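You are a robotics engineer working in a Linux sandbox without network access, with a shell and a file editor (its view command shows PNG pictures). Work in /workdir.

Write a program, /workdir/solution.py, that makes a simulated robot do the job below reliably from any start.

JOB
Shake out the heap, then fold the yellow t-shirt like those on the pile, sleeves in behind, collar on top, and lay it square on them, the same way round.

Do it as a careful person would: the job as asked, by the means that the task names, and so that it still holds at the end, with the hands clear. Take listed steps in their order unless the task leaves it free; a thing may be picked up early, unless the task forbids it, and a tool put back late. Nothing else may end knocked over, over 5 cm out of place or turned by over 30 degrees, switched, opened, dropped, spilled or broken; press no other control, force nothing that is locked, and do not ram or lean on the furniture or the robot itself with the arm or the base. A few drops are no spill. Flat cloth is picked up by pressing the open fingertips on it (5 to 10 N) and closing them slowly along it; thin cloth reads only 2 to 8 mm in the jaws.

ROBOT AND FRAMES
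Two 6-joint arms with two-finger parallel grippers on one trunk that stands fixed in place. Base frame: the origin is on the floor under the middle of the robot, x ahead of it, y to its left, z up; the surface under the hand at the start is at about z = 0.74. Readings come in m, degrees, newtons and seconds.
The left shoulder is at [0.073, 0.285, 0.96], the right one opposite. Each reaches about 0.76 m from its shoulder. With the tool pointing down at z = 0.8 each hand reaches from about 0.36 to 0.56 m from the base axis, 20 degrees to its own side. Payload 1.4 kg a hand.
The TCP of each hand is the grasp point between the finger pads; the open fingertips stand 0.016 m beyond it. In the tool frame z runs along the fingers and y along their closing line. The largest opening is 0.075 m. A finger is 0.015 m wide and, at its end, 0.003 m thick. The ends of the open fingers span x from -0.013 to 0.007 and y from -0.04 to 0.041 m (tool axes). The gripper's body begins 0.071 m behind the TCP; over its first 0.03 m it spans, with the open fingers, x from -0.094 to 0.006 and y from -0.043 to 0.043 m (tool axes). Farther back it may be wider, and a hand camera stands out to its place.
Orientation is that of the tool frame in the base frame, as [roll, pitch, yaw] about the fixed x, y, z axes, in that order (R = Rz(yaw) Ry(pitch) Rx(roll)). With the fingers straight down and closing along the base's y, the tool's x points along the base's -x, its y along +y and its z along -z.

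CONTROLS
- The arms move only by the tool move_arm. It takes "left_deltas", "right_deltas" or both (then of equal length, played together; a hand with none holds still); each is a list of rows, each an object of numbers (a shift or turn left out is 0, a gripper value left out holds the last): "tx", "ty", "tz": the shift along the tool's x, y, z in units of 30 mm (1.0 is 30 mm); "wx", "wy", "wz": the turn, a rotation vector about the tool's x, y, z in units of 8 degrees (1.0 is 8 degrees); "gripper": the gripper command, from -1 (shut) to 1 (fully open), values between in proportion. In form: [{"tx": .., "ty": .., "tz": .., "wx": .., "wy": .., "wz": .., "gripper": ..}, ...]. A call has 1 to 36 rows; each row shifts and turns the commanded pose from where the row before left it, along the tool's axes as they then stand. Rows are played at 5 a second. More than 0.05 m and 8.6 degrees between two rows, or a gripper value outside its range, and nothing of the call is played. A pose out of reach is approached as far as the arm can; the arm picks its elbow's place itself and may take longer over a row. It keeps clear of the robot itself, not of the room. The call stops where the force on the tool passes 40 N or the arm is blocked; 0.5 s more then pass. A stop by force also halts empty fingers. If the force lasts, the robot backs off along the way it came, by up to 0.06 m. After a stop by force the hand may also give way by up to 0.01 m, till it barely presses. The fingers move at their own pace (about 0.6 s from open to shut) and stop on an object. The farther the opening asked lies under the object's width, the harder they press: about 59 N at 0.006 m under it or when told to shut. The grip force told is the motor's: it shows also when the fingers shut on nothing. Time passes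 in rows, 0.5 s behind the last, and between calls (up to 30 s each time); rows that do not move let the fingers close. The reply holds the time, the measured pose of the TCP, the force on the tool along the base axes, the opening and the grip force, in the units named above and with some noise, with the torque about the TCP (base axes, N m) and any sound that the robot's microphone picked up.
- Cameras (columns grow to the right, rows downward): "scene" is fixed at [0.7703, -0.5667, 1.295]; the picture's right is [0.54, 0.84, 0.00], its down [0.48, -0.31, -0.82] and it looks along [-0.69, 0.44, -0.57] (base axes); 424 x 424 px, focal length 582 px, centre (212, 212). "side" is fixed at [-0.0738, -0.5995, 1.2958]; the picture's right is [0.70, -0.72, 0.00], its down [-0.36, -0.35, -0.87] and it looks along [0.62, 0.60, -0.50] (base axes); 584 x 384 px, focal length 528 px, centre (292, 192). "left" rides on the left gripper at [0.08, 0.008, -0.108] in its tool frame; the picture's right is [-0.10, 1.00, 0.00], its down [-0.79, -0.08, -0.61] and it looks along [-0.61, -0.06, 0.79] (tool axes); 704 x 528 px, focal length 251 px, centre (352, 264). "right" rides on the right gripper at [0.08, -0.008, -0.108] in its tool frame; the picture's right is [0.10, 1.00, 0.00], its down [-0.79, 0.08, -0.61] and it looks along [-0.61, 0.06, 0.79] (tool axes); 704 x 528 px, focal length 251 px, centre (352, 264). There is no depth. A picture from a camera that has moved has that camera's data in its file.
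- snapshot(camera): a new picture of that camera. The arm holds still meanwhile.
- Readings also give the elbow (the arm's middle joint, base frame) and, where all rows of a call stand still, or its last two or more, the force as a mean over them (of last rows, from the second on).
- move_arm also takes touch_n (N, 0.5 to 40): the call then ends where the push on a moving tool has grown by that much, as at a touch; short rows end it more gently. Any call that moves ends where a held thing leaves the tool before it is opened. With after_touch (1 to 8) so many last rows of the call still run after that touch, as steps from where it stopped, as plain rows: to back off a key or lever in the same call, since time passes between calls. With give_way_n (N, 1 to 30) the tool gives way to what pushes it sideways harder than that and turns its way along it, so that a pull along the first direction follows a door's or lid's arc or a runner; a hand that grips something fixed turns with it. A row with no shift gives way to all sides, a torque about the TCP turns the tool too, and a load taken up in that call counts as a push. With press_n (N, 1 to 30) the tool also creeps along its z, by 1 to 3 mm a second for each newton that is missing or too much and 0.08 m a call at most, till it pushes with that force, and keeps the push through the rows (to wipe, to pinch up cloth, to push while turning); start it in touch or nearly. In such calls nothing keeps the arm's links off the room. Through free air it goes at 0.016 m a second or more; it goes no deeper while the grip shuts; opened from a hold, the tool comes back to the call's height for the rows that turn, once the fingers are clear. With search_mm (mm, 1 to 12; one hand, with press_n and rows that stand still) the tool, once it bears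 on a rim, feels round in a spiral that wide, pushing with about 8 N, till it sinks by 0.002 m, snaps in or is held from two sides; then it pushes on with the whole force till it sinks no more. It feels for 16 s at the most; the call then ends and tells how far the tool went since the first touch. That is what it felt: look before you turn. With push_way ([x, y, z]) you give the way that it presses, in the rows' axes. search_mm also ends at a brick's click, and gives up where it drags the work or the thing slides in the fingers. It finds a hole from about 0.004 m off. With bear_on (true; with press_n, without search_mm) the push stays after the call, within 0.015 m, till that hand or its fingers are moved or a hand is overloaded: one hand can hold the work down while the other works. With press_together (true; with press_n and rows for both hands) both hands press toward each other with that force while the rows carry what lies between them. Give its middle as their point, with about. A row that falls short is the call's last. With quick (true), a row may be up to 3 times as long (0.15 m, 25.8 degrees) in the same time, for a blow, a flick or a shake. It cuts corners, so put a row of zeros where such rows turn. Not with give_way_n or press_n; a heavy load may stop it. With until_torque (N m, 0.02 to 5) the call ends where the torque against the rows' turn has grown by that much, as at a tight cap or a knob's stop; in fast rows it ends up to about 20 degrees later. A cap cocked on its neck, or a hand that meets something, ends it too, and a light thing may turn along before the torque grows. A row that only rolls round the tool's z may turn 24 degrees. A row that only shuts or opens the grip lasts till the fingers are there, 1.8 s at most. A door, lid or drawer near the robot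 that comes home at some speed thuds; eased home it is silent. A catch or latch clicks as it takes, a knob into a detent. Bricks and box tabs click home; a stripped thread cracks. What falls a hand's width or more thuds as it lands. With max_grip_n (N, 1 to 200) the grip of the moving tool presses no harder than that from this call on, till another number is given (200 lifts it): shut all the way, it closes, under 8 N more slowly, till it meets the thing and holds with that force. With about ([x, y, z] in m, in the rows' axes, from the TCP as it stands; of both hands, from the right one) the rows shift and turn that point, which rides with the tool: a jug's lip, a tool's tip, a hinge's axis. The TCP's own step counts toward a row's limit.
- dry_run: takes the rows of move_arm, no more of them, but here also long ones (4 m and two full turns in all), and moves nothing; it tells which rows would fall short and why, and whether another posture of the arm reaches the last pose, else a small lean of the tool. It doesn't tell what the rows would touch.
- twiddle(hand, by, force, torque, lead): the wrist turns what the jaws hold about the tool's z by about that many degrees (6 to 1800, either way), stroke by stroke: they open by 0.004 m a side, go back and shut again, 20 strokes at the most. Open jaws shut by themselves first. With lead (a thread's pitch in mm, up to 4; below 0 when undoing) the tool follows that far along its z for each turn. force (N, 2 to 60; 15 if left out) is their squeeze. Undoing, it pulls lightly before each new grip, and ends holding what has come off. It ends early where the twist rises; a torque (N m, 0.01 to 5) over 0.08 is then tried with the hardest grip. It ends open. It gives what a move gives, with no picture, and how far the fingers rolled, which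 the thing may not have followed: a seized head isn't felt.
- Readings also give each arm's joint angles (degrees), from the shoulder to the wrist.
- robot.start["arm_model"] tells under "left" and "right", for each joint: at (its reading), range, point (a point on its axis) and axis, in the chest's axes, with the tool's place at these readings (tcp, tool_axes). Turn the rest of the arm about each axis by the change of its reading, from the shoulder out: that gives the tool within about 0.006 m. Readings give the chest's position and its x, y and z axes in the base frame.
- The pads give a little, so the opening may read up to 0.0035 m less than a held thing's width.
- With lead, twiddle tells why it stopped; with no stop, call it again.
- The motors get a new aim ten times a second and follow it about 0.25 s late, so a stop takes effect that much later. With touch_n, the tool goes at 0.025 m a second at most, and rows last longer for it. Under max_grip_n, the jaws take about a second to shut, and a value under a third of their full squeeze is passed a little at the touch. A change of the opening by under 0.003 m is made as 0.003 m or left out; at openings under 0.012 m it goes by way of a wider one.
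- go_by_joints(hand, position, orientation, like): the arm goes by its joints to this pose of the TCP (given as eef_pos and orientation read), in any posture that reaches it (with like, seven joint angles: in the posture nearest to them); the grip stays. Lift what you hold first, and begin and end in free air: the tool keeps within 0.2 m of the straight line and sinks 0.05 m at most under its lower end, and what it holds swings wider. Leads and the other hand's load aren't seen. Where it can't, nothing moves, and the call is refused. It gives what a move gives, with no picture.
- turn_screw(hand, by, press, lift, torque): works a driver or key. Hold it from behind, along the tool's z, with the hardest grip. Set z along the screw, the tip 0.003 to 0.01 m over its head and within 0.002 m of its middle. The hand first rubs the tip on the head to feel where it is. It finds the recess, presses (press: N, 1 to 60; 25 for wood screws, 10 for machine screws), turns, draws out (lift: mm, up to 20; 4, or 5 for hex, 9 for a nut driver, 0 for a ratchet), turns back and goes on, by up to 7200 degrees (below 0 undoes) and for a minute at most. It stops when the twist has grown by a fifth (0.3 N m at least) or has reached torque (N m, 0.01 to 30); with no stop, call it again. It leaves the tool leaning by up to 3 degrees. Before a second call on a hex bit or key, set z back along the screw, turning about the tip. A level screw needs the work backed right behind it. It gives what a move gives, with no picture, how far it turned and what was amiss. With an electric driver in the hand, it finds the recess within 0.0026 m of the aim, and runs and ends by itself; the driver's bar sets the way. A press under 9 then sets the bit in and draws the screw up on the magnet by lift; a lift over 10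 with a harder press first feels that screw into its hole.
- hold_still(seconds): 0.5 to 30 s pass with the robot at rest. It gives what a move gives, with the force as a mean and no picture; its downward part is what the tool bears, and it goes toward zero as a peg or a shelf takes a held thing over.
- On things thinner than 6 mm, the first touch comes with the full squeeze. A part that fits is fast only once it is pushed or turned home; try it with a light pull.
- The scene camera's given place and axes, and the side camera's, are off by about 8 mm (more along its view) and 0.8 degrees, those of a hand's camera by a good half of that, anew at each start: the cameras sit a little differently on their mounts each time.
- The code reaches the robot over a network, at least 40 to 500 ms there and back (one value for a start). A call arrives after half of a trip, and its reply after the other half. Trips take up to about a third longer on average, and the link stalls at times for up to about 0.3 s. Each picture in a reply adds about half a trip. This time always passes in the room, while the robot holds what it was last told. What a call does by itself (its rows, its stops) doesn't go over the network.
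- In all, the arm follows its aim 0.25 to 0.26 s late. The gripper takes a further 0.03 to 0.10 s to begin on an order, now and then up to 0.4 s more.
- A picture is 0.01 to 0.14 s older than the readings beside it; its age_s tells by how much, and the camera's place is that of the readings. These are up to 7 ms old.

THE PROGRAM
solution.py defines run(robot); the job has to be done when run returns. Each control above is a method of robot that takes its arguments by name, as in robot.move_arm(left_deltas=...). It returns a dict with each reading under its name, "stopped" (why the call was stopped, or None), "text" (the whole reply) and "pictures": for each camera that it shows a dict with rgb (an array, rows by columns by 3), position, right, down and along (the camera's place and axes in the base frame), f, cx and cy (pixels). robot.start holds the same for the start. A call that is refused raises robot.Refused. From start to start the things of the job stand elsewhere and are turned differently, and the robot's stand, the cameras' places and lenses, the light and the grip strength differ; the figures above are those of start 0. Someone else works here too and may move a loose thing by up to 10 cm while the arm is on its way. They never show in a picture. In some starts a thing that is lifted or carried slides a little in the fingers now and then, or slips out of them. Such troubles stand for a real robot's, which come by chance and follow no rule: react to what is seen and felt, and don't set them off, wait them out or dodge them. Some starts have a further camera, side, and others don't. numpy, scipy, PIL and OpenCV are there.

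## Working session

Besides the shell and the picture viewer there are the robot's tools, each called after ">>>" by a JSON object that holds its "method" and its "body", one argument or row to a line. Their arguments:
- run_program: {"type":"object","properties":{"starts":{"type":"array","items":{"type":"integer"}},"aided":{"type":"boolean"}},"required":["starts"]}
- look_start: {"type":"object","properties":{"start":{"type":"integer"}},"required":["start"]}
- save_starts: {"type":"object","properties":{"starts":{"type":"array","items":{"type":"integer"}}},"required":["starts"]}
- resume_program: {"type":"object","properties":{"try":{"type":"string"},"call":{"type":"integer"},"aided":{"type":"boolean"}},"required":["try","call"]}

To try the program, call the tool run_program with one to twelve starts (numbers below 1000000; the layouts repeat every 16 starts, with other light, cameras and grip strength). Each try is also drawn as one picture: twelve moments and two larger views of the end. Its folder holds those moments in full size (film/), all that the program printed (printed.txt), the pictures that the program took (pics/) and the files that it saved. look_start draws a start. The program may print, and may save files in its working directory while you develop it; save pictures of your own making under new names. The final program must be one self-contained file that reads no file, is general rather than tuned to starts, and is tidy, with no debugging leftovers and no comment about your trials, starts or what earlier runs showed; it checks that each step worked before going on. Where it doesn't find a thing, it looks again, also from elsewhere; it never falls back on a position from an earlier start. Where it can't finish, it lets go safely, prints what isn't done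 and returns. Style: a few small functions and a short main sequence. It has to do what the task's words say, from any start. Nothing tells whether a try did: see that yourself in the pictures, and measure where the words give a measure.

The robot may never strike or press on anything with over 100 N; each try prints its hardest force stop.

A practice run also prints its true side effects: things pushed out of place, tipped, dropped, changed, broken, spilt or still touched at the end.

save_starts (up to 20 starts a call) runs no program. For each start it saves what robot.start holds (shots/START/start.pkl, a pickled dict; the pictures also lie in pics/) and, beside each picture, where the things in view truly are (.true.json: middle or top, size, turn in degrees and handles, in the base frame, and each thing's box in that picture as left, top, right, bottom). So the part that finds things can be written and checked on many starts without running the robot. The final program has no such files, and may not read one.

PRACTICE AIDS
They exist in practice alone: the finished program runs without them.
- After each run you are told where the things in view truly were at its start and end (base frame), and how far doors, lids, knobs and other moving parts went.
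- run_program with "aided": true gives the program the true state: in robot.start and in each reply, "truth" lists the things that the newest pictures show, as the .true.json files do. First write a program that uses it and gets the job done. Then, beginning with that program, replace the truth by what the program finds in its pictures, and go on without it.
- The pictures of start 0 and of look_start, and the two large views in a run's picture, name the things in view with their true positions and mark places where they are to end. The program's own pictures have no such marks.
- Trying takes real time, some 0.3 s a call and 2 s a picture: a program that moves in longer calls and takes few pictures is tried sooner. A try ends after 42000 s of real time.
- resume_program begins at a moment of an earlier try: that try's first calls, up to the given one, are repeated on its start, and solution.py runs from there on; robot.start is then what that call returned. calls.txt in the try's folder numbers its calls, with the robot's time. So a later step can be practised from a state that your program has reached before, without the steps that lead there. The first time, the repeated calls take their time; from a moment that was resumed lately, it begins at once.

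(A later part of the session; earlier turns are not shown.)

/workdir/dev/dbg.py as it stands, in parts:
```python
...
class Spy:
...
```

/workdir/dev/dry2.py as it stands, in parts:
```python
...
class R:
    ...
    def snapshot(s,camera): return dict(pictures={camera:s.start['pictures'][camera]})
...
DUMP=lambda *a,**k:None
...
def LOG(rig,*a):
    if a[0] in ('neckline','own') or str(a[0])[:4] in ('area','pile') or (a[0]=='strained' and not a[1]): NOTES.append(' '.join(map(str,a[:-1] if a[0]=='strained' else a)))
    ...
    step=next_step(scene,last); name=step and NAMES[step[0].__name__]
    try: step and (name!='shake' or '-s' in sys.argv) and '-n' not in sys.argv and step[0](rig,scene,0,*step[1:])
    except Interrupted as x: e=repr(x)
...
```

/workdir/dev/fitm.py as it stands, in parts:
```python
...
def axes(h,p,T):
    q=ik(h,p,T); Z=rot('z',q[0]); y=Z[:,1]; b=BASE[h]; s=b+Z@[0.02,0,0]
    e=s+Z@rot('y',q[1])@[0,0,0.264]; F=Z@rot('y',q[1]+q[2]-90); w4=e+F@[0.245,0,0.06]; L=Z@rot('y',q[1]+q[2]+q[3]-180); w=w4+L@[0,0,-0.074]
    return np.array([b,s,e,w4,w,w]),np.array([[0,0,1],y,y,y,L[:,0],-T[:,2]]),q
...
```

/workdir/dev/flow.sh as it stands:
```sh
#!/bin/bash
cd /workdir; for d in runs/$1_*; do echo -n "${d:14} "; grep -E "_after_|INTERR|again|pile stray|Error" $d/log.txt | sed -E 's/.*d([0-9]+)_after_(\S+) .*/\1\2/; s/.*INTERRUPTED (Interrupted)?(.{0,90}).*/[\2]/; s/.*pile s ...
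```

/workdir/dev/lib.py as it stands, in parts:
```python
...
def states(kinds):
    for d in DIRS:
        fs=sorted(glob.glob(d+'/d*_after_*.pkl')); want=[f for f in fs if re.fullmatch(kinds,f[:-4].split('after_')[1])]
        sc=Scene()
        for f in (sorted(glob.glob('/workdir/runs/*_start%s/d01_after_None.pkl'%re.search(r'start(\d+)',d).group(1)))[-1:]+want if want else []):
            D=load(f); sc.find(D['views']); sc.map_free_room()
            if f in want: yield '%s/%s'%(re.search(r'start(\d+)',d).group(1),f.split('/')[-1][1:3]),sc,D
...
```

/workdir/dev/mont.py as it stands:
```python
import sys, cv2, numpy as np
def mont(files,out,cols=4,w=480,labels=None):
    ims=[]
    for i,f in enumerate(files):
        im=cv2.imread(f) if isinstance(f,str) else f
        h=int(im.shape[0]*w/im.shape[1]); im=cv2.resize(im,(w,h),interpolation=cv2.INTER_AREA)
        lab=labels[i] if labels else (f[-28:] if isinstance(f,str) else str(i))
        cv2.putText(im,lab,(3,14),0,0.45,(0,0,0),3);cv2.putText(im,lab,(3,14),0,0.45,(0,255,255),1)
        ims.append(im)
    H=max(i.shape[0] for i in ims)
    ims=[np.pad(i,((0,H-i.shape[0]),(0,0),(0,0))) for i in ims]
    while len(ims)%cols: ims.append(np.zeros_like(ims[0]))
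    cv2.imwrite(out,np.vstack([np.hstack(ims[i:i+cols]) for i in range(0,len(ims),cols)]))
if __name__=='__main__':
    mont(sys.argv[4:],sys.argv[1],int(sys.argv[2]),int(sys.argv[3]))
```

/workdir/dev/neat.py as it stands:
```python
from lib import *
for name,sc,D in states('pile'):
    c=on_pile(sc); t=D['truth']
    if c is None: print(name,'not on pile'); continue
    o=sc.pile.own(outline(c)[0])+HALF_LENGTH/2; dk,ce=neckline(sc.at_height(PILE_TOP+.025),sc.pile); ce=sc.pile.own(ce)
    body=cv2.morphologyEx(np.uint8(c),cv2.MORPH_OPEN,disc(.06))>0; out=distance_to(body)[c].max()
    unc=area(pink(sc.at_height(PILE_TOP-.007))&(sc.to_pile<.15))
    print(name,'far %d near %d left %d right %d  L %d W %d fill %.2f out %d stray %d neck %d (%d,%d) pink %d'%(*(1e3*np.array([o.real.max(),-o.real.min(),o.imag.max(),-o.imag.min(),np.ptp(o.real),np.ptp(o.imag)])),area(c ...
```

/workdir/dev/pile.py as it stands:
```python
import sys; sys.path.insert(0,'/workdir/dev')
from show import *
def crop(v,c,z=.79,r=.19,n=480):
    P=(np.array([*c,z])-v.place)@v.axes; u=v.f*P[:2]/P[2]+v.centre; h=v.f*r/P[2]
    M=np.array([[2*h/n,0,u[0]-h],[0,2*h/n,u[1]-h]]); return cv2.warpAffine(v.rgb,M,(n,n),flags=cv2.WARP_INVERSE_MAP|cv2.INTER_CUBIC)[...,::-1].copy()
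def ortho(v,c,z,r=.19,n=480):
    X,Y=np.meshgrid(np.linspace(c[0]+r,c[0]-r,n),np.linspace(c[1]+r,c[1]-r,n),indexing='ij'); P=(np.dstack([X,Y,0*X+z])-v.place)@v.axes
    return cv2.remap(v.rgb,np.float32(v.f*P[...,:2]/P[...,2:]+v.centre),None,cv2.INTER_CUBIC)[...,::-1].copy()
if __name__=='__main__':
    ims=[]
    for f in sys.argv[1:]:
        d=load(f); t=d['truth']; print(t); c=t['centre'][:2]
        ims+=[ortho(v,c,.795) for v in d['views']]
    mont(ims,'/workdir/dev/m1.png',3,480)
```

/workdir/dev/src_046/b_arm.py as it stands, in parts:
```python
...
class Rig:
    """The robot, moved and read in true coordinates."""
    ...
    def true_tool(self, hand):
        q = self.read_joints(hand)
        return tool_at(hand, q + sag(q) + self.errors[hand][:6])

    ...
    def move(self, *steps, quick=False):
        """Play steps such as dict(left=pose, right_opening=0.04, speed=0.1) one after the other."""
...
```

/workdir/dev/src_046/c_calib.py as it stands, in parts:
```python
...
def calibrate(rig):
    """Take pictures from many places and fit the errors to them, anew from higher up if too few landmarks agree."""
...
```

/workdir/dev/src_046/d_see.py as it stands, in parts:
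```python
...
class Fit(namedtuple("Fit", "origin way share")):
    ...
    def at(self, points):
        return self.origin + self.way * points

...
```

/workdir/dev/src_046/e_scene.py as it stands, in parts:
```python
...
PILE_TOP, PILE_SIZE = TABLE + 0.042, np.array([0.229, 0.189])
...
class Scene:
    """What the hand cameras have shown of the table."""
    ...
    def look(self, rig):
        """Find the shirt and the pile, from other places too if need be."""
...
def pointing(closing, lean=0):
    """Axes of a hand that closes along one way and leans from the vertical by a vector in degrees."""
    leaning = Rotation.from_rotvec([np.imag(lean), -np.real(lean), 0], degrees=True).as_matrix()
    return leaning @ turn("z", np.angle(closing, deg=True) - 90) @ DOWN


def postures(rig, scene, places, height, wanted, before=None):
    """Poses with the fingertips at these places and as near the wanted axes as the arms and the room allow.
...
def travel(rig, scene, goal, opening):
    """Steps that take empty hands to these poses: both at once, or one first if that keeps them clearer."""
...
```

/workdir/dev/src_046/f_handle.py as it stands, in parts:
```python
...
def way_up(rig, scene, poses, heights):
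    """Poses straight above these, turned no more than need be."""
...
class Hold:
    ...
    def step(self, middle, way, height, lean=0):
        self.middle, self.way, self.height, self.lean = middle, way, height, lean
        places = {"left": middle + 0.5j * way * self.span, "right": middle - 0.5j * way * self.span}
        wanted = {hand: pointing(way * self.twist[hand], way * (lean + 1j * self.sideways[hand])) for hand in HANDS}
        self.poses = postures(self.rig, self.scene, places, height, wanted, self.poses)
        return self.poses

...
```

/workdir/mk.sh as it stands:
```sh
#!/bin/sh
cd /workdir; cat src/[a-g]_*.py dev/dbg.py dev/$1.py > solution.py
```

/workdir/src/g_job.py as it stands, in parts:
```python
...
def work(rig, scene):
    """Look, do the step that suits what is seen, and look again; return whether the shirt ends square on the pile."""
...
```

```bash
cd /workdir/dev && cat > t4.py <<'E'
from lib import *
ims=[];labs=[]
for name,sc,D in states('pile'):
    for v in D['views'][:2]:
        c=sc.pile.at(-.11); P=(np.array([c.real,c.imag,.79])-v.place)@v.axes; z=P/np.linalg.norm(P); up=v.axes.T@np.array([0,0,1.]); x=np.cross(z,up); x/=np.linalg.norm(x); y=np.cross(z,x)
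        g=np.linspace(-.17,.17,460)/np.linalg.norm(P); R=z+g[None,:,None]*x+g[60:-60,None,None]*y
        ims.append(cv2.remap(v.rgb,np.float32(v.f*R[...,:2]/R[...,2:]+v.centre),None,cv2.INTER_CUBIC)[...,::-1].copy()); labs.append(name)
    print(D['truth'])
mont(ims,'/workdir/dev/m1.png',4,460,labs)
E
python3 t4.py 046 | tail -1
```

```text
{'name': 'yellow t-shirt', 'centre': [0.309, 0.083, 0.796], 'corners': [[0.192, 0.036, 0.8], [0.381, -0.029, 0.799], [0.425, 0.154, 0.793], [0.246, 0.19, 0.798]], 'top_z': 0.822, 'own_corners': [[0.415, 0.104, 0.787], [0.378, 0.039, 0.812], [0.355, 0.099, 0.793], [0.359, 0.043, 0.809]], 'lies_open': 0.27, 'neck': [0.406, 0.038, 0.785]}
```

View /workdir/dev/m1.png

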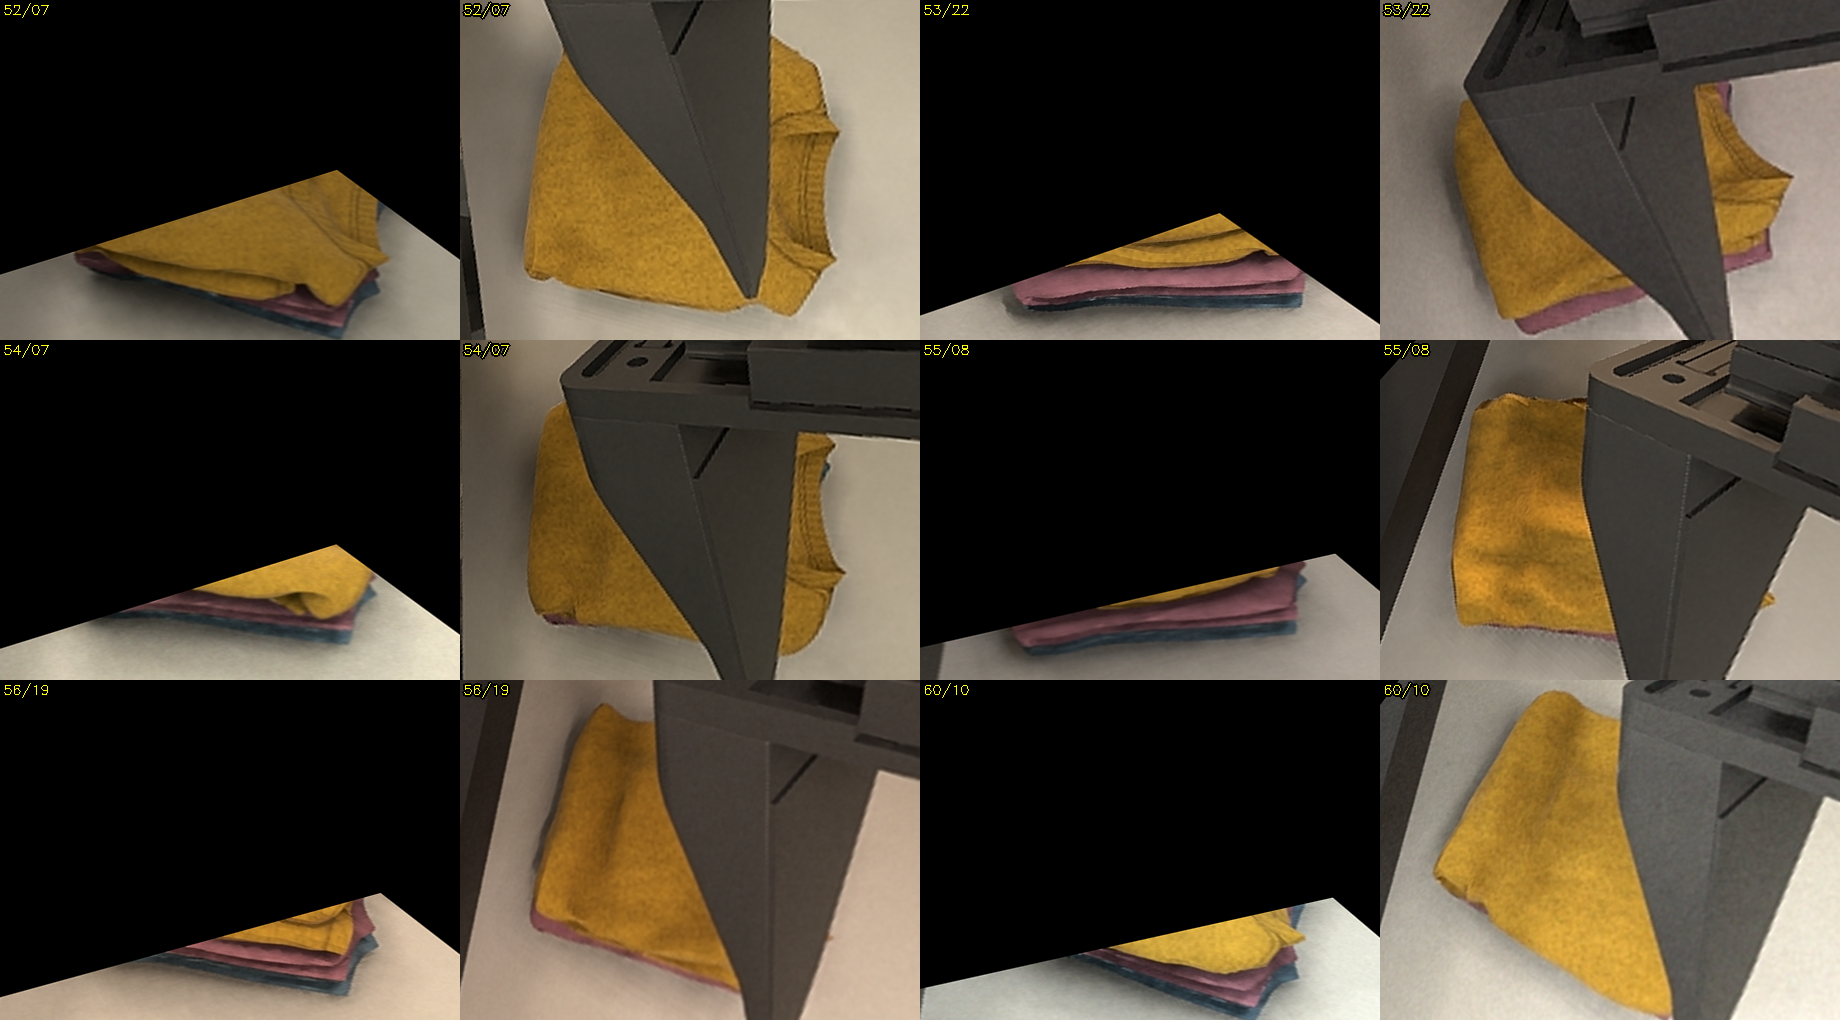

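```bash
cd /workdir && cat > dev/exp10.py <<'E'
def ENOUGH(rig, step): return rig.reading['t'] > dict(fold_onto_pile=1150, fold_sides=1090, lay_flat=1030, spread_by_sleeves=980, take_off_pile=700, shake_out=850)[step.__name__]
def PAT(rig, scene):
    for a, us in ((-0.19, (0.055, 0, -0.055)), (-0.16, (0.04, -0.04)), (-0.07, (0.05, -0.05))):
        for u in us:
            pose = postures(rig, scene, {"left": scene.pile.at(a + 1j * u)}, PILE_TOP + 0.008, {"left": pointing(1j * scene.pile.way)})
            up, = way_up(rig, scene, pose, (0.06,))
            rig.move(*travel(rig, scene, up, 0.03), {**pose, "speed": 0.1}, {"rows": 3})
            LOG(rig, 'pat', a, u, rig.true_tool('left')[0][2].round(3), rig.reading['left_wrist_force'])
            rig.move(up)
        rig.robot.snapshot(camera='left'); LOG(rig, 'pattop', TRUTH[0] and TRUTH[0]['top_z'])
    scene.look(rig); DUMP(rig, 'after_pat', scene.views)
def run(robot):
    rig = RIG[0] = Rig(Spy(robot)); scene = Scene()
    try:
        calibrate(rig); ok = work(rig, scene); print(ok)
        if ok: PAT(rig, scene)
    except Exception as e:
        LOG(rig, traceback.format_exc()); print(repr(e)[:150])
E
./mk.sh exp10; sed 's/^    try: step and (name/    if step is None: PAT(rig,scene)\n    try: step and (name/' dev/dry2.py > /tmp/dry3.py; python3 /tmp/dry3.py runs/046*/d*after_pile.pkl | cut -c1-250;  python3 dev/dry2.py -s runs/046_start{57,58,62}*/d*after*.pkl | sed -E 's/area.*stray [0-9.]+//; s/neckline \[[^]]*\]//g' | cut -c1-200
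```

```text
046 52/d07 None pile stray 0.018 uncovered 0.0000 neck 0.084 out 0.006 (-0.007-0.003j) [-0.007  0.014  0.002  0.003]   
046 53/d22 None pile stray 0.012 uncovered 0.0010 neck 0.096 out 0.008 (-0.03-0.003j) [ 0.002  0.005 -0.002 -0.012]   
046 54/d07 None pile stray 0.013 uncovered 0.0000 neck 0.093 out 0.006 (-0.016+0.003j) [0.001 0.003 0.004 0.01 ]   
046 55/d08 None pile stray 0.006 uncovered 0.0000 neck 0.084 out 0.010 (-0.016+0j) [ 0.004  0.003 -0.001 -0.006]   
046 56/d19 None pile stray 0.014 uncovered 0.0000 neck 0.062 out 0.004 (-0.028+0.003j) [-0.007  0.004 -0.007 -0.005]   
046 60/d10 None pile stray 0.012 uncovered 0.0000 neck 0.076 out 0.007 (-0.018-0.003j) [-0.007  0.01  -0.001  0.002]   
046 57/d01 shake  cost 0.004  
046 57/d05 shake   cost 0.004  
046 57/d12 shake   cost 0.004  
046 57/d19 shake  cost 0.004  
046 58/d01 shake  cost 0.011  
046 58/d07 shake   cost 0.008  
046 58/d10 sleeves   cost 0.027  
046 58/d11 flat    cost 0.000  
046 58/d12 sleeves    cost 0.027  
046 58/d13 sleeves   cost 0.027  
046 58/d14 sleeves   cost 0.028  
046 58/d15 shake   cost 0.008  
046 62/d01 shake  cost 0.033  
046 62/d04 sleeves   cost 0.017  
046 62/d05 flat  cost 0.007  
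046 62/d06 sleeves   cost 0.012  
046 62/d07 sleeves    cost 0.016  
046 62/d14 shake   cost 0.032  
046 62/d19 sleeves   cost 0.015  
```

>>> {"method": "run_program", "body": {
  "starts": [64,65,66,67,68,69,70,71,72,73,74,75],
  "aided": true
}}

```text
start 64: the program ran to its end; ended at 877 s after 360 calls; force stops 0; side effects: none; picture: runs/047_start64/film.png
truly, at the start (base frame, m): yellow t-shirt middle [0.434, -0.311, 0.772], its own corners (two of the hem, then the upper outer ends) [[0.43, -0.232, 0.741], [0.438, -0.304, 0.741], [0.336, -0.36, 0.741], [0.511, -0.256, 0.741]], the middle of its top edge [0.412, -0.395, 0.745], 20% lying open; folded pink t-shirt middle [0.438, 0.077, 0.771], turned -69.0 degrees; folded blue t-shirt middle [0.446, 0.086, 0.75], turned -72.0 degrees
truly, at the end (base frame, m): yellow t-shirt middle [0.383, -0.312, 0.748], its own corners (two of the hem, then the upper outer ends) [[0.207, -0.107, 0.759], [0.455, -0.236, 0.769], [0.461, -0.556, 0.753], [0.481, -0.138, 0.741]], the middle of its top edge [0.499, -0.395, 0.742], 55% lying open; folded pink t-shirt middle [0.438, 0.078, 0.771], turned -69.0 degrees; folded blue t-shirt middle [0.447, 0.086, 0.75], turned -72.0 degrees
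False

start 65: the program ran to its end; ended at 983 s after 377 calls; force stops 0; side effects: none; picture: runs/047_start65/film.png
truly, at the start (base frame, m): yellow t-shirt middle [0.334, -0.211, 0.772], its own corners (two of the hem, then the upper outer ends) [[0.33, -0.132, 0.741], [0.338, -0.204, 0.741], [0.236, -0.26, 0.741], [0.411, -0.156, 0.741]], the middle of its top edge [0.312, -0.295, 0.745], 20% lying open; folded pink t-shirt middle [0.327, 0.176, 0.771], turned -118.0 degrees; folded blue t-shirt middle [0.336, 0.18, 0.75], turned -121.0 degrees; mini blender base middle [0.539, -0.453, 0.782], turned -90.0 degrees
truly, at the end (base frame, m): yellow t-shirt middle [0.318, 0.184, 0.793], its own corners (two of the hem, then the upper outer ends) [[0.408, 0.163, 0.802], [0.378, 0.109, 0.798], [0.374, 0.207, 0.791], [0.364, 0.135, 0.797]], the middle of its top edge [0.404, 0.126, 0.786], 27% lying open; folded pink t-shirt middle [0.327, 0.176, 0.771], turned -118.0 degrees; folded blue t-shirt middle [0.336, 0.18, 0.75], turned -121.0 degrees; mini blender base middle [0.539, -0.453, 0.782], turned -90.0 degrees
True

start 66: the program ran to its end; ended at 336 s after 150 calls; force stops 0; side effects: none; picture: runs/047_start66/film.png
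truly, at the start (base frame, m): yellow t-shirt middle [0.362, -0.358, 0.774], its own corners (two of the hem, then the upper outer ends) [[0.318, -0.351, 0.741], [0.368, -0.331, 0.742], [0.478, -0.349, 0.741], [0.322, -0.416, 0.741]], the middle of its top edge [0.392, -0.359, 0.796], 18% lying open; folded pink t-shirt middle [0.338, 0.029, 0.771], turned -109.0 degrees; folded blue t-shirt middle [0.347, 0.031, 0.75], turned -112.0 degrees
truly, at the end (base frame, m): yellow t-shirt middle [0.327, 0.026, 0.794], its own corners (two of the hem, then the upper outer ends) [[0.421, 0.045, 0.791], [0.389, -0.059, 0.792], [0.376, 0.046, 0.79], [0.364, -0.018, 0.797]], the middle of its top edge [0.427, -0.021, 0.783], 28% lying open; folded pink t-shirt middle [0.338, 0.029, 0.771], turned -109.0 degrees; folded blue t-shirt middle [0.347, 0.031, 0.75], turned -112.0 degrees
True

start 67: the program ran to its end; ended at 434 s after 171 calls; force stops 0; side effects: none; picture: runs/047_start67/film.png
truly, at the start (base frame, m): yellow t-shirt middle [0.384, -0.311, 0.772], its own corners (two of the hem, then the upper outer ends) [[0.38, -0.232, 0.741], [0.388, -0.304, 0.741], [0.286, -0.36, 0.741], [0.461, -0.256, 0.741]], the middle of its top edge [0.362, -0.395, 0.745], 20% lying open; folded pink t-shirt middle [0.329, 0.084, 0.771], turned -102.0 degrees; folded blue t-shirt middle [0.339, 0.082, 0.75], turned -104.0 degrees; mini blender base middle [0.589, -0.553, 0.782], turned -90.0 degrees
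truly, at the end (base frame, m): yellow t-shirt middle [0.32, 0.087, 0.796], its own corners (two of the hem, then the upper outer ends) [[0.449, 0.127, 0.787], [0.41, 0.023, 0.787], [0.365, 0.106, 0.787], [0.367, 0.039, 0.808]], the middle of its top edge [0.421, 0.063, 0.794], 26% lying open; folded pink t-shirt middle [0.329, 0.084, 0.771], turned -102.0 degrees; folded blue t-shirt middle [0.339, 0.082, 0.75], turned -104.0 degrees
True

start 68: the program ran to its end; ended at 1023 s after 471 calls; force stops 0; side effects: none; picture: runs/047_start68/film.png
truly, at the start (base frame, m): yellow t-shirt middle [0.362, -0.358, 0.774], its own corners (two of the hem, then the upper outer ends) [[0.318, -0.351, 0.741], [0.368, -0.331, 0.742], [0.478, -0.348, 0.741], [0.322, -0.416, 0.741]], the middle of its top edge [0.392, -0.358, 0.796], 18% lying open; folded pink t-shirt middle [0.341, 0.037, 0.771], turned -106.0 degrees; folded blue t-shirt middle [0.351, 0.037, 0.75], turned -109.0 degrees
truly, at the end (base frame, m): yellow t-shirt middle [0.353, -0.353, 0.756], its own corners (two of the hem, then the upper outer ends) [[0.261, -0.193, 0.763], [0.218, -0.189, 0.745], [0.467, -0.328, 0.741], [0.373, -0.439, 0.745]], the middle of its top edge [0.45, -0.543, 0.754], 34% lying open; folded pink t-shirt middle [0.341, 0.037, 0.771], turned -106.0 degrees; folded blue t-shirt middle [0.351, 0.037, 0.75], turned -109.0 degrees
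False

start 69: the program ran to its end; ended at 869 s after 321 calls; force stops 0; side effects: none; picture: runs/047_start69/film.png
truly, at the start (base frame, m): yellow t-shirt middle [0.312, -0.308, 0.774], its own corners (two of the hem, then the upper outer ends) [[0.268, -0.301, 0.741], [0.318, -0.281, 0.742], [0.428, -0.298, 0.741], [0.272, -0.366, 0.741]], the middle of its top edge [0.342, -0.308, 0.796], 18% lying open; folded pink t-shirt middle [0.381, 0.074, 0.771], turned -94.0 degrees; folded blue t-shirt middle [0.39, 0.073, 0.75], turned -96.0 degrees; mini blender base middle [0.539, -0.553, 0.782], turned -90.0 degrees
truly, at the end (base frame, m): yellow t-shirt middle [0.371, 0.08, 0.794], its own corners (two of the hem, then the upper outer ends) [[0.477, 0.103, 0.789], [0.469, 0.035, 0.787], [0.437, 0.102, 0.792], [0.426, 0.044, 0.799]], the middle of its top edge [0.474, 0.063, 0.787], 26% lying open; folded pink t-shirt middle [0.38, 0.074, 0.771], turned -94.0 degrees; folded blue t-shirt middle [0.39, 0.073, 0.75], turned -96.0 degrees
True

start 70: the program ran to its end; ended at 332 s after 150 calls; force stops 0; side effects: none; picture: runs/047_start70/film.png
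truly, at the start (base frame, m): yellow t-shirt middle [0.366, -0.305, 0.772], its own corners (two of the hem, then the upper outer ends) [[0.37, -0.384, 0.741], [0.362, -0.312, 0.741], [0.464, -0.256, 0.741], [0.289, -0.36, 0.741]], the middle of its top edge [0.388, -0.221, 0.745], 21% lying open; folded pink t-shirt middle [0.34, 0.098, 0.771], turned -97.0 degrees; folded blue t-shirt middle [0.35, 0.094, 0.75], turned -100.0 degrees; mini blender base middle [0.589, -0.553, 0.782], turned -90.0 degrees
truly, at the end (base frame, m): yellow t-shirt middle [0.326, 0.101, 0.795], its own corners (two of the hem, then the upper outer ends) [[0.412, 0.101, 0.791], [0.413, 0.069, 0.79], [0.362, 0.119, 0.795], [0.393, 0.063, 0.801]], the middle of its top edge [0.431, 0.083, 0.783], 27% lying open; folded pink t-shirt middle [0.34, 0.098, 0.771], turned -97.0 degrees; folded blue t-shirt middle [0.35, 0.094, 0.75], turned -100.0 degrees
True

start 71: the program ran to its end; ended at 351 s after 160 calls; force stops 0; side effects: none; picture: runs/047_start71/film.png
truly, at the start (base frame, m): yellow t-shirt middle [0.334, -0.311, 0.772], its own corners (two of the hem, then the upper outer ends) [[0.33, -0.232, 0.741], [0.338, -0.304, 0.741], [0.236, -0.36, 0.741], [0.411, -0.256, 0.741]], the middle of its top edge [0.312, -0.395, 0.745], 20% lying open; folded pink t-shirt middle [0.296, 0.096, 0.771], turned -79.0 degrees; folded blue t-shirt middle [0.306, 0.108, 0.75], turned -81.0 degrees; mini blender base middle [0.539, -0.553, 0.782], turned -90.0 degrees
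truly, at the end (base frame, m): yellow t-shirt middle [0.279, 0.101, 0.794], its own corners (two of the hem, then the upper outer ends) [[0.355, 0.139, 0.8], [0.383, 0.099, 0.789], [0.286, 0.16, 0.791], [0.334, 0.075, 0.795]], the middle of its top edge [0.387, 0.115, 0.787], 26% lying open; folded pink t-shirt middle [0.296, 0.096, 0.771], turned -79.0 degrees; folded blue t-shirt middle [0.306, 0.108, 0.75], turned -81.0 degrees
True

start 72: the program ran to its end; ended at 814 s after 360 calls; force stops 0; side effects: none; picture: runs/047_start72/film.png
truly, at the start (base frame, m): yellow t-shirt middle [0.338, -0.308, 0.774], its own corners (two of the hem, then the upper outer ends) [[0.382, -0.315, 0.741], [0.332, -0.335, 0.742], [0.223, -0.317, 0.741], [0.378, -0.25, 0.741]], the middle of its top edge [0.309, -0.307, 0.796], 18% lying open; folded pink t-shirt middle [0.312, 0.086, 0.771], turned -96.0 degrees; folded blue t-shirt middle [0.322, 0.083, 0.75], turned -99.0 degrees; mini blender base middle [0.539, -0.553, 0.782], turned -90.0 degrees
truly, at the end (base frame, m): yellow t-shirt middle [0.3, 0.094, 0.794], its own corners (two of the hem, then the upper outer ends) [[0.404, 0.122, 0.797], [0.368, 0.025, 0.801], [0.362, 0.097, 0.787], [0.352, 0.051, 0.803]], the middle of its top edge [0.406, 0.081, 0.789], 28% lying open; folded pink t-shirt middle [0.312, 0.089, 0.771], turned -98.0 degrees; folded blue t-shirt middle [0.322, 0.083, 0.75], turned -99.0 degrees
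True

start 73: the program ran to its end; ended at 436 s after 184 calls; force stops 0; side effects: none; picture: runs/047_start73/film.png
truly, at the start (base frame, m): yellow t-shirt middle [0.334, -0.211, 0.772], its own corners (two of the hem, then the upper outer ends) [[0.33, -0.132, 0.741], [0.338, -0.204, 0.741], [0.236, -0.26, 0.741], [0.411, -0.156, 0.741]], the middle of its top edge [0.312, -0.295, 0.745], 20% lying open; folded pink t-shirt middle [0.382, 0.174, 0.771], turned -65.0 degrees; folded blue t-shirt middle [0.389, 0.181, 0.75], turned -68.0 degrees; mini blender base middle [0.539, -0.453, 0.782], turned -90.0 degrees
truly, at the end (base frame, m): yellow t-shirt middle [0.37, 0.17, 0.794], its own corners (two of the hem, then the upper outer ends) [[0.461, 0.233, 0.785], [0.473, 0.185, 0.79], [0.409, 0.2, 0.79], [0.416, 0.136, 0.8]], the middle of its top edge [0.471, 0.207, 0.788], 25% lying open; folded pink t-shirt middle [0.382, 0.174, 0.771], turned -65.0 degrees; folded blue t-shirt middle [0.389, 0.181, 0.75], turned -68.0 degrees; mini blender base middle [0.539, -0.453, 0.782], turned -90.0 degrees
True

start 74: the program ran to its end; ended at 1082 s after 418 calls; force stops 0; side effects: none; picture: runs/047_start74/film.png
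truly, at the start (base frame, m): yellow t-shirt middle [0.388, -0.257, 0.774], its own corners (two of the hem, then the upper outer ends) [[0.432, -0.265, 0.741], [0.382, -0.285, 0.742], [0.273, -0.267, 0.741], [0.428, -0.2, 0.741]], the middle of its top edge [0.359, -0.257, 0.796], 18% lying open; folded pink t-shirt middle [0.364, 0.12, 0.771], turned -58.0 degrees; folded blue t-shirt middle [0.37, 0.125, 0.75], turned -60.0 degrees
truly, at the end (base frame, m): yellow t-shirt middle [0.427, -0.221, 0.749], its own corners (two of the hem, then the upper outer ends) [[0.216, -0.07, 0.742], [0.229, -0.339, 0.742], [0.552, -0.319, 0.757], [0.519, -0.034, 0.741]], the middle of its top edge [0.607, -0.249, 0.742], 79% lying open; folded pink t-shirt middle [0.364, 0.12, 0.771], turned -58.0 degrees; folded blue t-shirt middle [0.37, 0.125, 0.75], turned -60.0 degrees
False

start 75: the program ran to its end; ended at 382 s after 152 calls; force stops 0; side effects: none; picture: runs/047_start75/film.png
truly, at the start (base frame, m): yellow t-shirt middle [0.366, -0.305, 0.772], its own corners (two of the hem, then the upper outer ends) [[0.37, -0.384, 0.741], [0.362, -0.312, 0.741], [0.464, -0.255, 0.741], [0.289, -0.36, 0.741]], the middle of its top edge [0.388, -0.221, 0.745], 21% lying open; folded pink t-shirt middle [0.357, 0.084, 0.771], turned -99.0 degrees; folded blue t-shirt middle [0.367, 0.081, 0.75], turned -102.0 degrees
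truly, at the end (base frame, m): yellow t-shirt middle [0.346, 0.088, 0.794], its own corners (two of the hem, then the upper outer ends) [[0.428, 0.102, 0.793], [0.439, 0.047, 0.796], [0.377, 0.136, 0.797], [0.397, 0.041, 0.8]], the middle of its top edge [0.452, 0.055, 0.79], 27% lying open; folded pink t-shirt middle [0.357, 0.084, 0.771], turned -99.0 degrees; folded blue t-shirt middle [0.367, 0.081, 0.75], turned -102.0 degrees
True
```

```bash
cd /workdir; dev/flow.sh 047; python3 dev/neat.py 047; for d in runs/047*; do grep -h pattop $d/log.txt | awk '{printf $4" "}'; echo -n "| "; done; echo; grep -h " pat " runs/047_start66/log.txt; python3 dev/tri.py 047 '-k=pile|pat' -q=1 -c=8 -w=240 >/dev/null
```

```text
64 01None 04shake 06shake 07sleeves 08flat 09flat 10sides 11pile (0.024) 12off [('stopped in row 8 (right hand): the held thing left the tool; the commanded pose is now t] 13shake! 17shake 21shake 23shake  876.8  8798 
65 01None 08shake 10shake 16shake 17sleeves 18flat 19sleeves 20flat 21sides 22pile (0.014) 23pat  981.9  9673 
66 01None 03shake 04sleeves 05flat 06sides 07pile (0.015) 08pat  335.8  3341 
67 01None 04shake 05sleeves 06flat 07sides 08pile (0.014) 09pat  432.9  4311 
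68 01None 08shake [('out of reach')] 15shake! [('a hand did not get to its place')] 22shake! 28shake 35shake 1022.6 10632 
69 01None [Empty()] 02shake! 08shake 11shake 13shake 14sleeves 15flat 16sleeves 17flat 18sides 19pile (0.011) 20pat  868.3  8680 
70 01None 03shake 04sleeves 05flat 06sides 07pile (0.013) 08pat  332.1  3206 
71 01None 04shake 05sleeves 06flat 07sides 08pile (0.013) 09pat  350.7  3675 
72 01None 04shake 08shake 10shake 15shake 17shake 18sleeves 19flat 20sides 21pile (0.017) 22pat  813.7  8316 
73 01None + 06shake 07sleeves 08flat 09sides 10pile (0.014) 11pat  435.2  4490 
74 01None 05shake 12shake 13sleeves 14flat 15sides 16pile (0.022) 17off 19shake 23shake [('stopped in row 8 (right hand): the held thing left the tool; the commanded pose is now t] 24sleeves! 25sleeves 26flat 1081.8 10946 
75 01None 03shake 04sleeves 05flat 06sides 07pile (0.015) 08pat  381.0  3663 
64/11 far 109 near 114 left 86 right 105  L 224 W 192 fill 0.89 out 10 stray 18 neck 70 (-1,-22) pink 0 {'top_z': 0.822, 'lies_open': 0.28}
65/22 far 101 near 119 left 98 right 97  L 220 W 195 fill 0.83 out 8 stray 12 neck 89 (-15,-2) pink 1 {'top_z': 0.821, 'lies_open': 0.26}
66/07 far 106 near 114 left 86 right 105  L 220 W 192 fill 0.86 out 8 stray 19 neck 73 (-1,-16) pink 0 {'top_z': 0.824, 'lies_open': 0.27}
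67/08 far 104 near 110 left 99 right 94  L 215 W 194 fill 0.85 out 8 stray 13 neck 83 (-30,3) pink 0 {'top_z': 0.832, 'lies_open': 0.25}
69/19 far 105 near 112 left 100 right 84  L 217 W 184 fill 0.86 out 10 stray 14 neck 89 (-11,-2) pink 1 {'top_z': 0.817, 'lies_open': 0.25}
70/07 far 102 near 117 left 97 right 97  L 219 W 195 fill 0.85 out 8 stray 11 neck 86 (-5,-2) pink 0 {'top_z': 0.82, 'lies_open': 0.27}
71/08 far 110 near 114 left 100 right 81  L 225 W 181 fill 0.85 out 12 stray 14 neck 77 (-23,1) pink 1 {'top_z': 0.82, 'lies_open': 0.25}
72/21 far 105 near 112 left 105 right 100  L 218 W 205 fill 0.83 out 10 stray 18 neck 97 (-30,9) pink 0 {'top_z': 0.825, 'lies_open': 0.27}
73/10 far 113 near 115 left 90 right 84  L 229 W 174 fill 0.89 out 14 stray 14 neck 112 (-14,-2) pink 0 {'top_z': 0.821, 'lies_open': 0.25}
74/16 far 105 near 111 left 95 right 103  L 216 W 198 fill 0.88 out 10 stray 17 neck 81 (-16,-22) pink 0 {'top_z': 0.823, 'lies_open': 0.27}
75/07 far 112 near 110 left 94 right 89  L 222 W 184 fill 0.86 out 12 stray 18 neck 81 (-2,-14) pink 0 {'top_z': 0.82, 'lies_open': 0.26}
| 0.818 0.817 0.813 | 0.819 0.819 0.815 | 0.832 0.832 0.823 | | 0.817 0.817 0.814 | 0.819 0.819 0.816 | 0.815 0.815 0.815 | 0.825 0.825 0.82 | 0.82 0.819 0.814 | | 0.82 0.82 0.82 | 
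 301.3  2997 pat -0.19 0.055 0.792 [0.4, -0.3, 0.7]
 304.7  3050 pat -0.19 0 0.793 [-0.4, -1.0, 1.5]
 308.1  3108 pat -0.19 -0.055 0.797 [-0.4, 0.2, 1.2]
 311.9  3161 pat -0.16 0.04 0.794 [-0.2, 0.3, 0.9]
 315.4  3209 pat -0.16 -0.04 0.795 [-0.8, -0.7, 1.4]
 319.2  3257 pat -0.07 0.05 0.797 [0.1, 0.1, 1.4]
 322.9  3309 pat -0.07 -0.05 0.796 [0.3, 0.4, 1.2]
```

View /workdir/dev/m1.png

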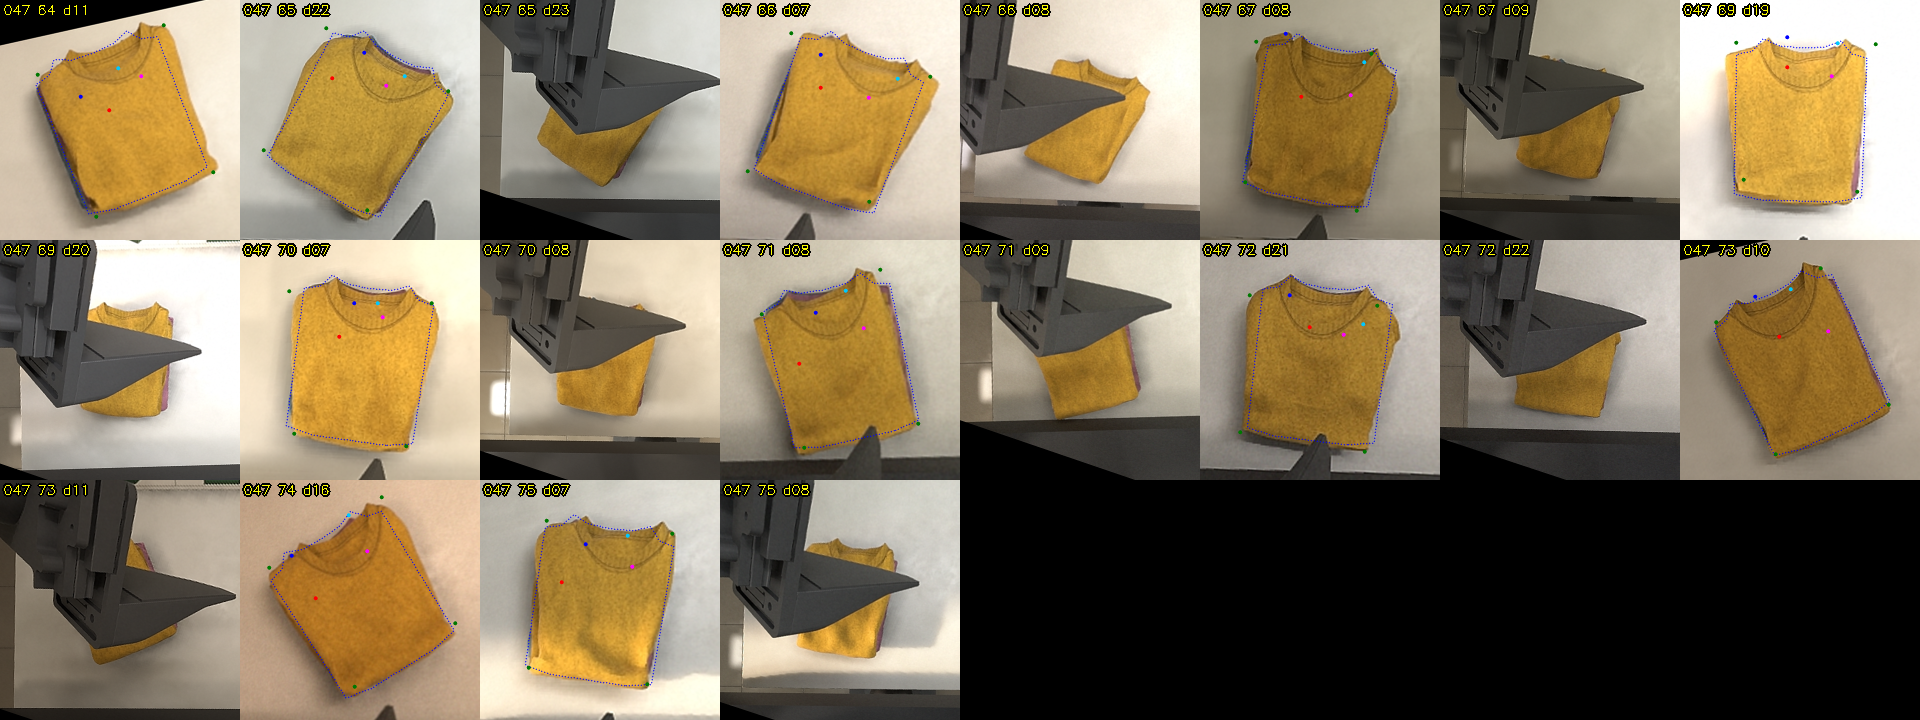

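```bash
cd /workdir && python3 dev/chain2.py 047 2>&1 | tail -42; python3 dev/seq.py 047 '-k=shake!?|off' -c=8 -w=240
```

```text
64 d04 s2 .47>S2H4 R | S1 .48>h0s8 L.48
64 d06 s2 .49>H1S7 L.52
64 d17 S9N10 .34>h1s7H7 R | h5 .43>S1N6 R | S2 .49>s1h7 L.48
64 d21 h4 .47>S0N7 R | S1 .54>h2 L.46 | S1 .57>h0 L.48
64 d23 s2 .51>H2 L.48
65 d08 S5 .43>h1s6 R | h5 .37>S1N4s6 R | s2 .48>H0S6 R | H1 .53>N2 L.47 | H1 .53>N2s6 L.46 | H1 .53>N2s3 L.45
65 d10 h2 .53>S0 L.52
65 d16 s4 .50>H1S3 L.47 | s4 .52>S0H2 L.47 | s3 .52>H4S6 R | H6 .45>s0N8 R | s3 .50>H0 L.49
66 d03 s4 .52>H0 L.49
67 d04 s1 .49>H0S3 L.47 | s1 .53>H-1S7 L.53
68 d08 s5 .44>H0S6 R | H1 .5>s1N4 L.45 | H1 .53>s2N6 L.47 | H2 .54>s6 R | s6N8 .47>H2 R | H5 .45>N2s4 L.40
Traceback (most recent call last):
  File "/workdir/dev/chain2.py", line 19, in <module>
    P=eval(re.search(r'pressed (.*)',seg).group(1)); h=list(P)[0]; p=np.array(P[h][2])
           ^^^^^^^^^^^^^^^^^^^^^^^^^^^^^^^^^^^^
AttributeError: 'NoneType' object has no attribute 'group'
```

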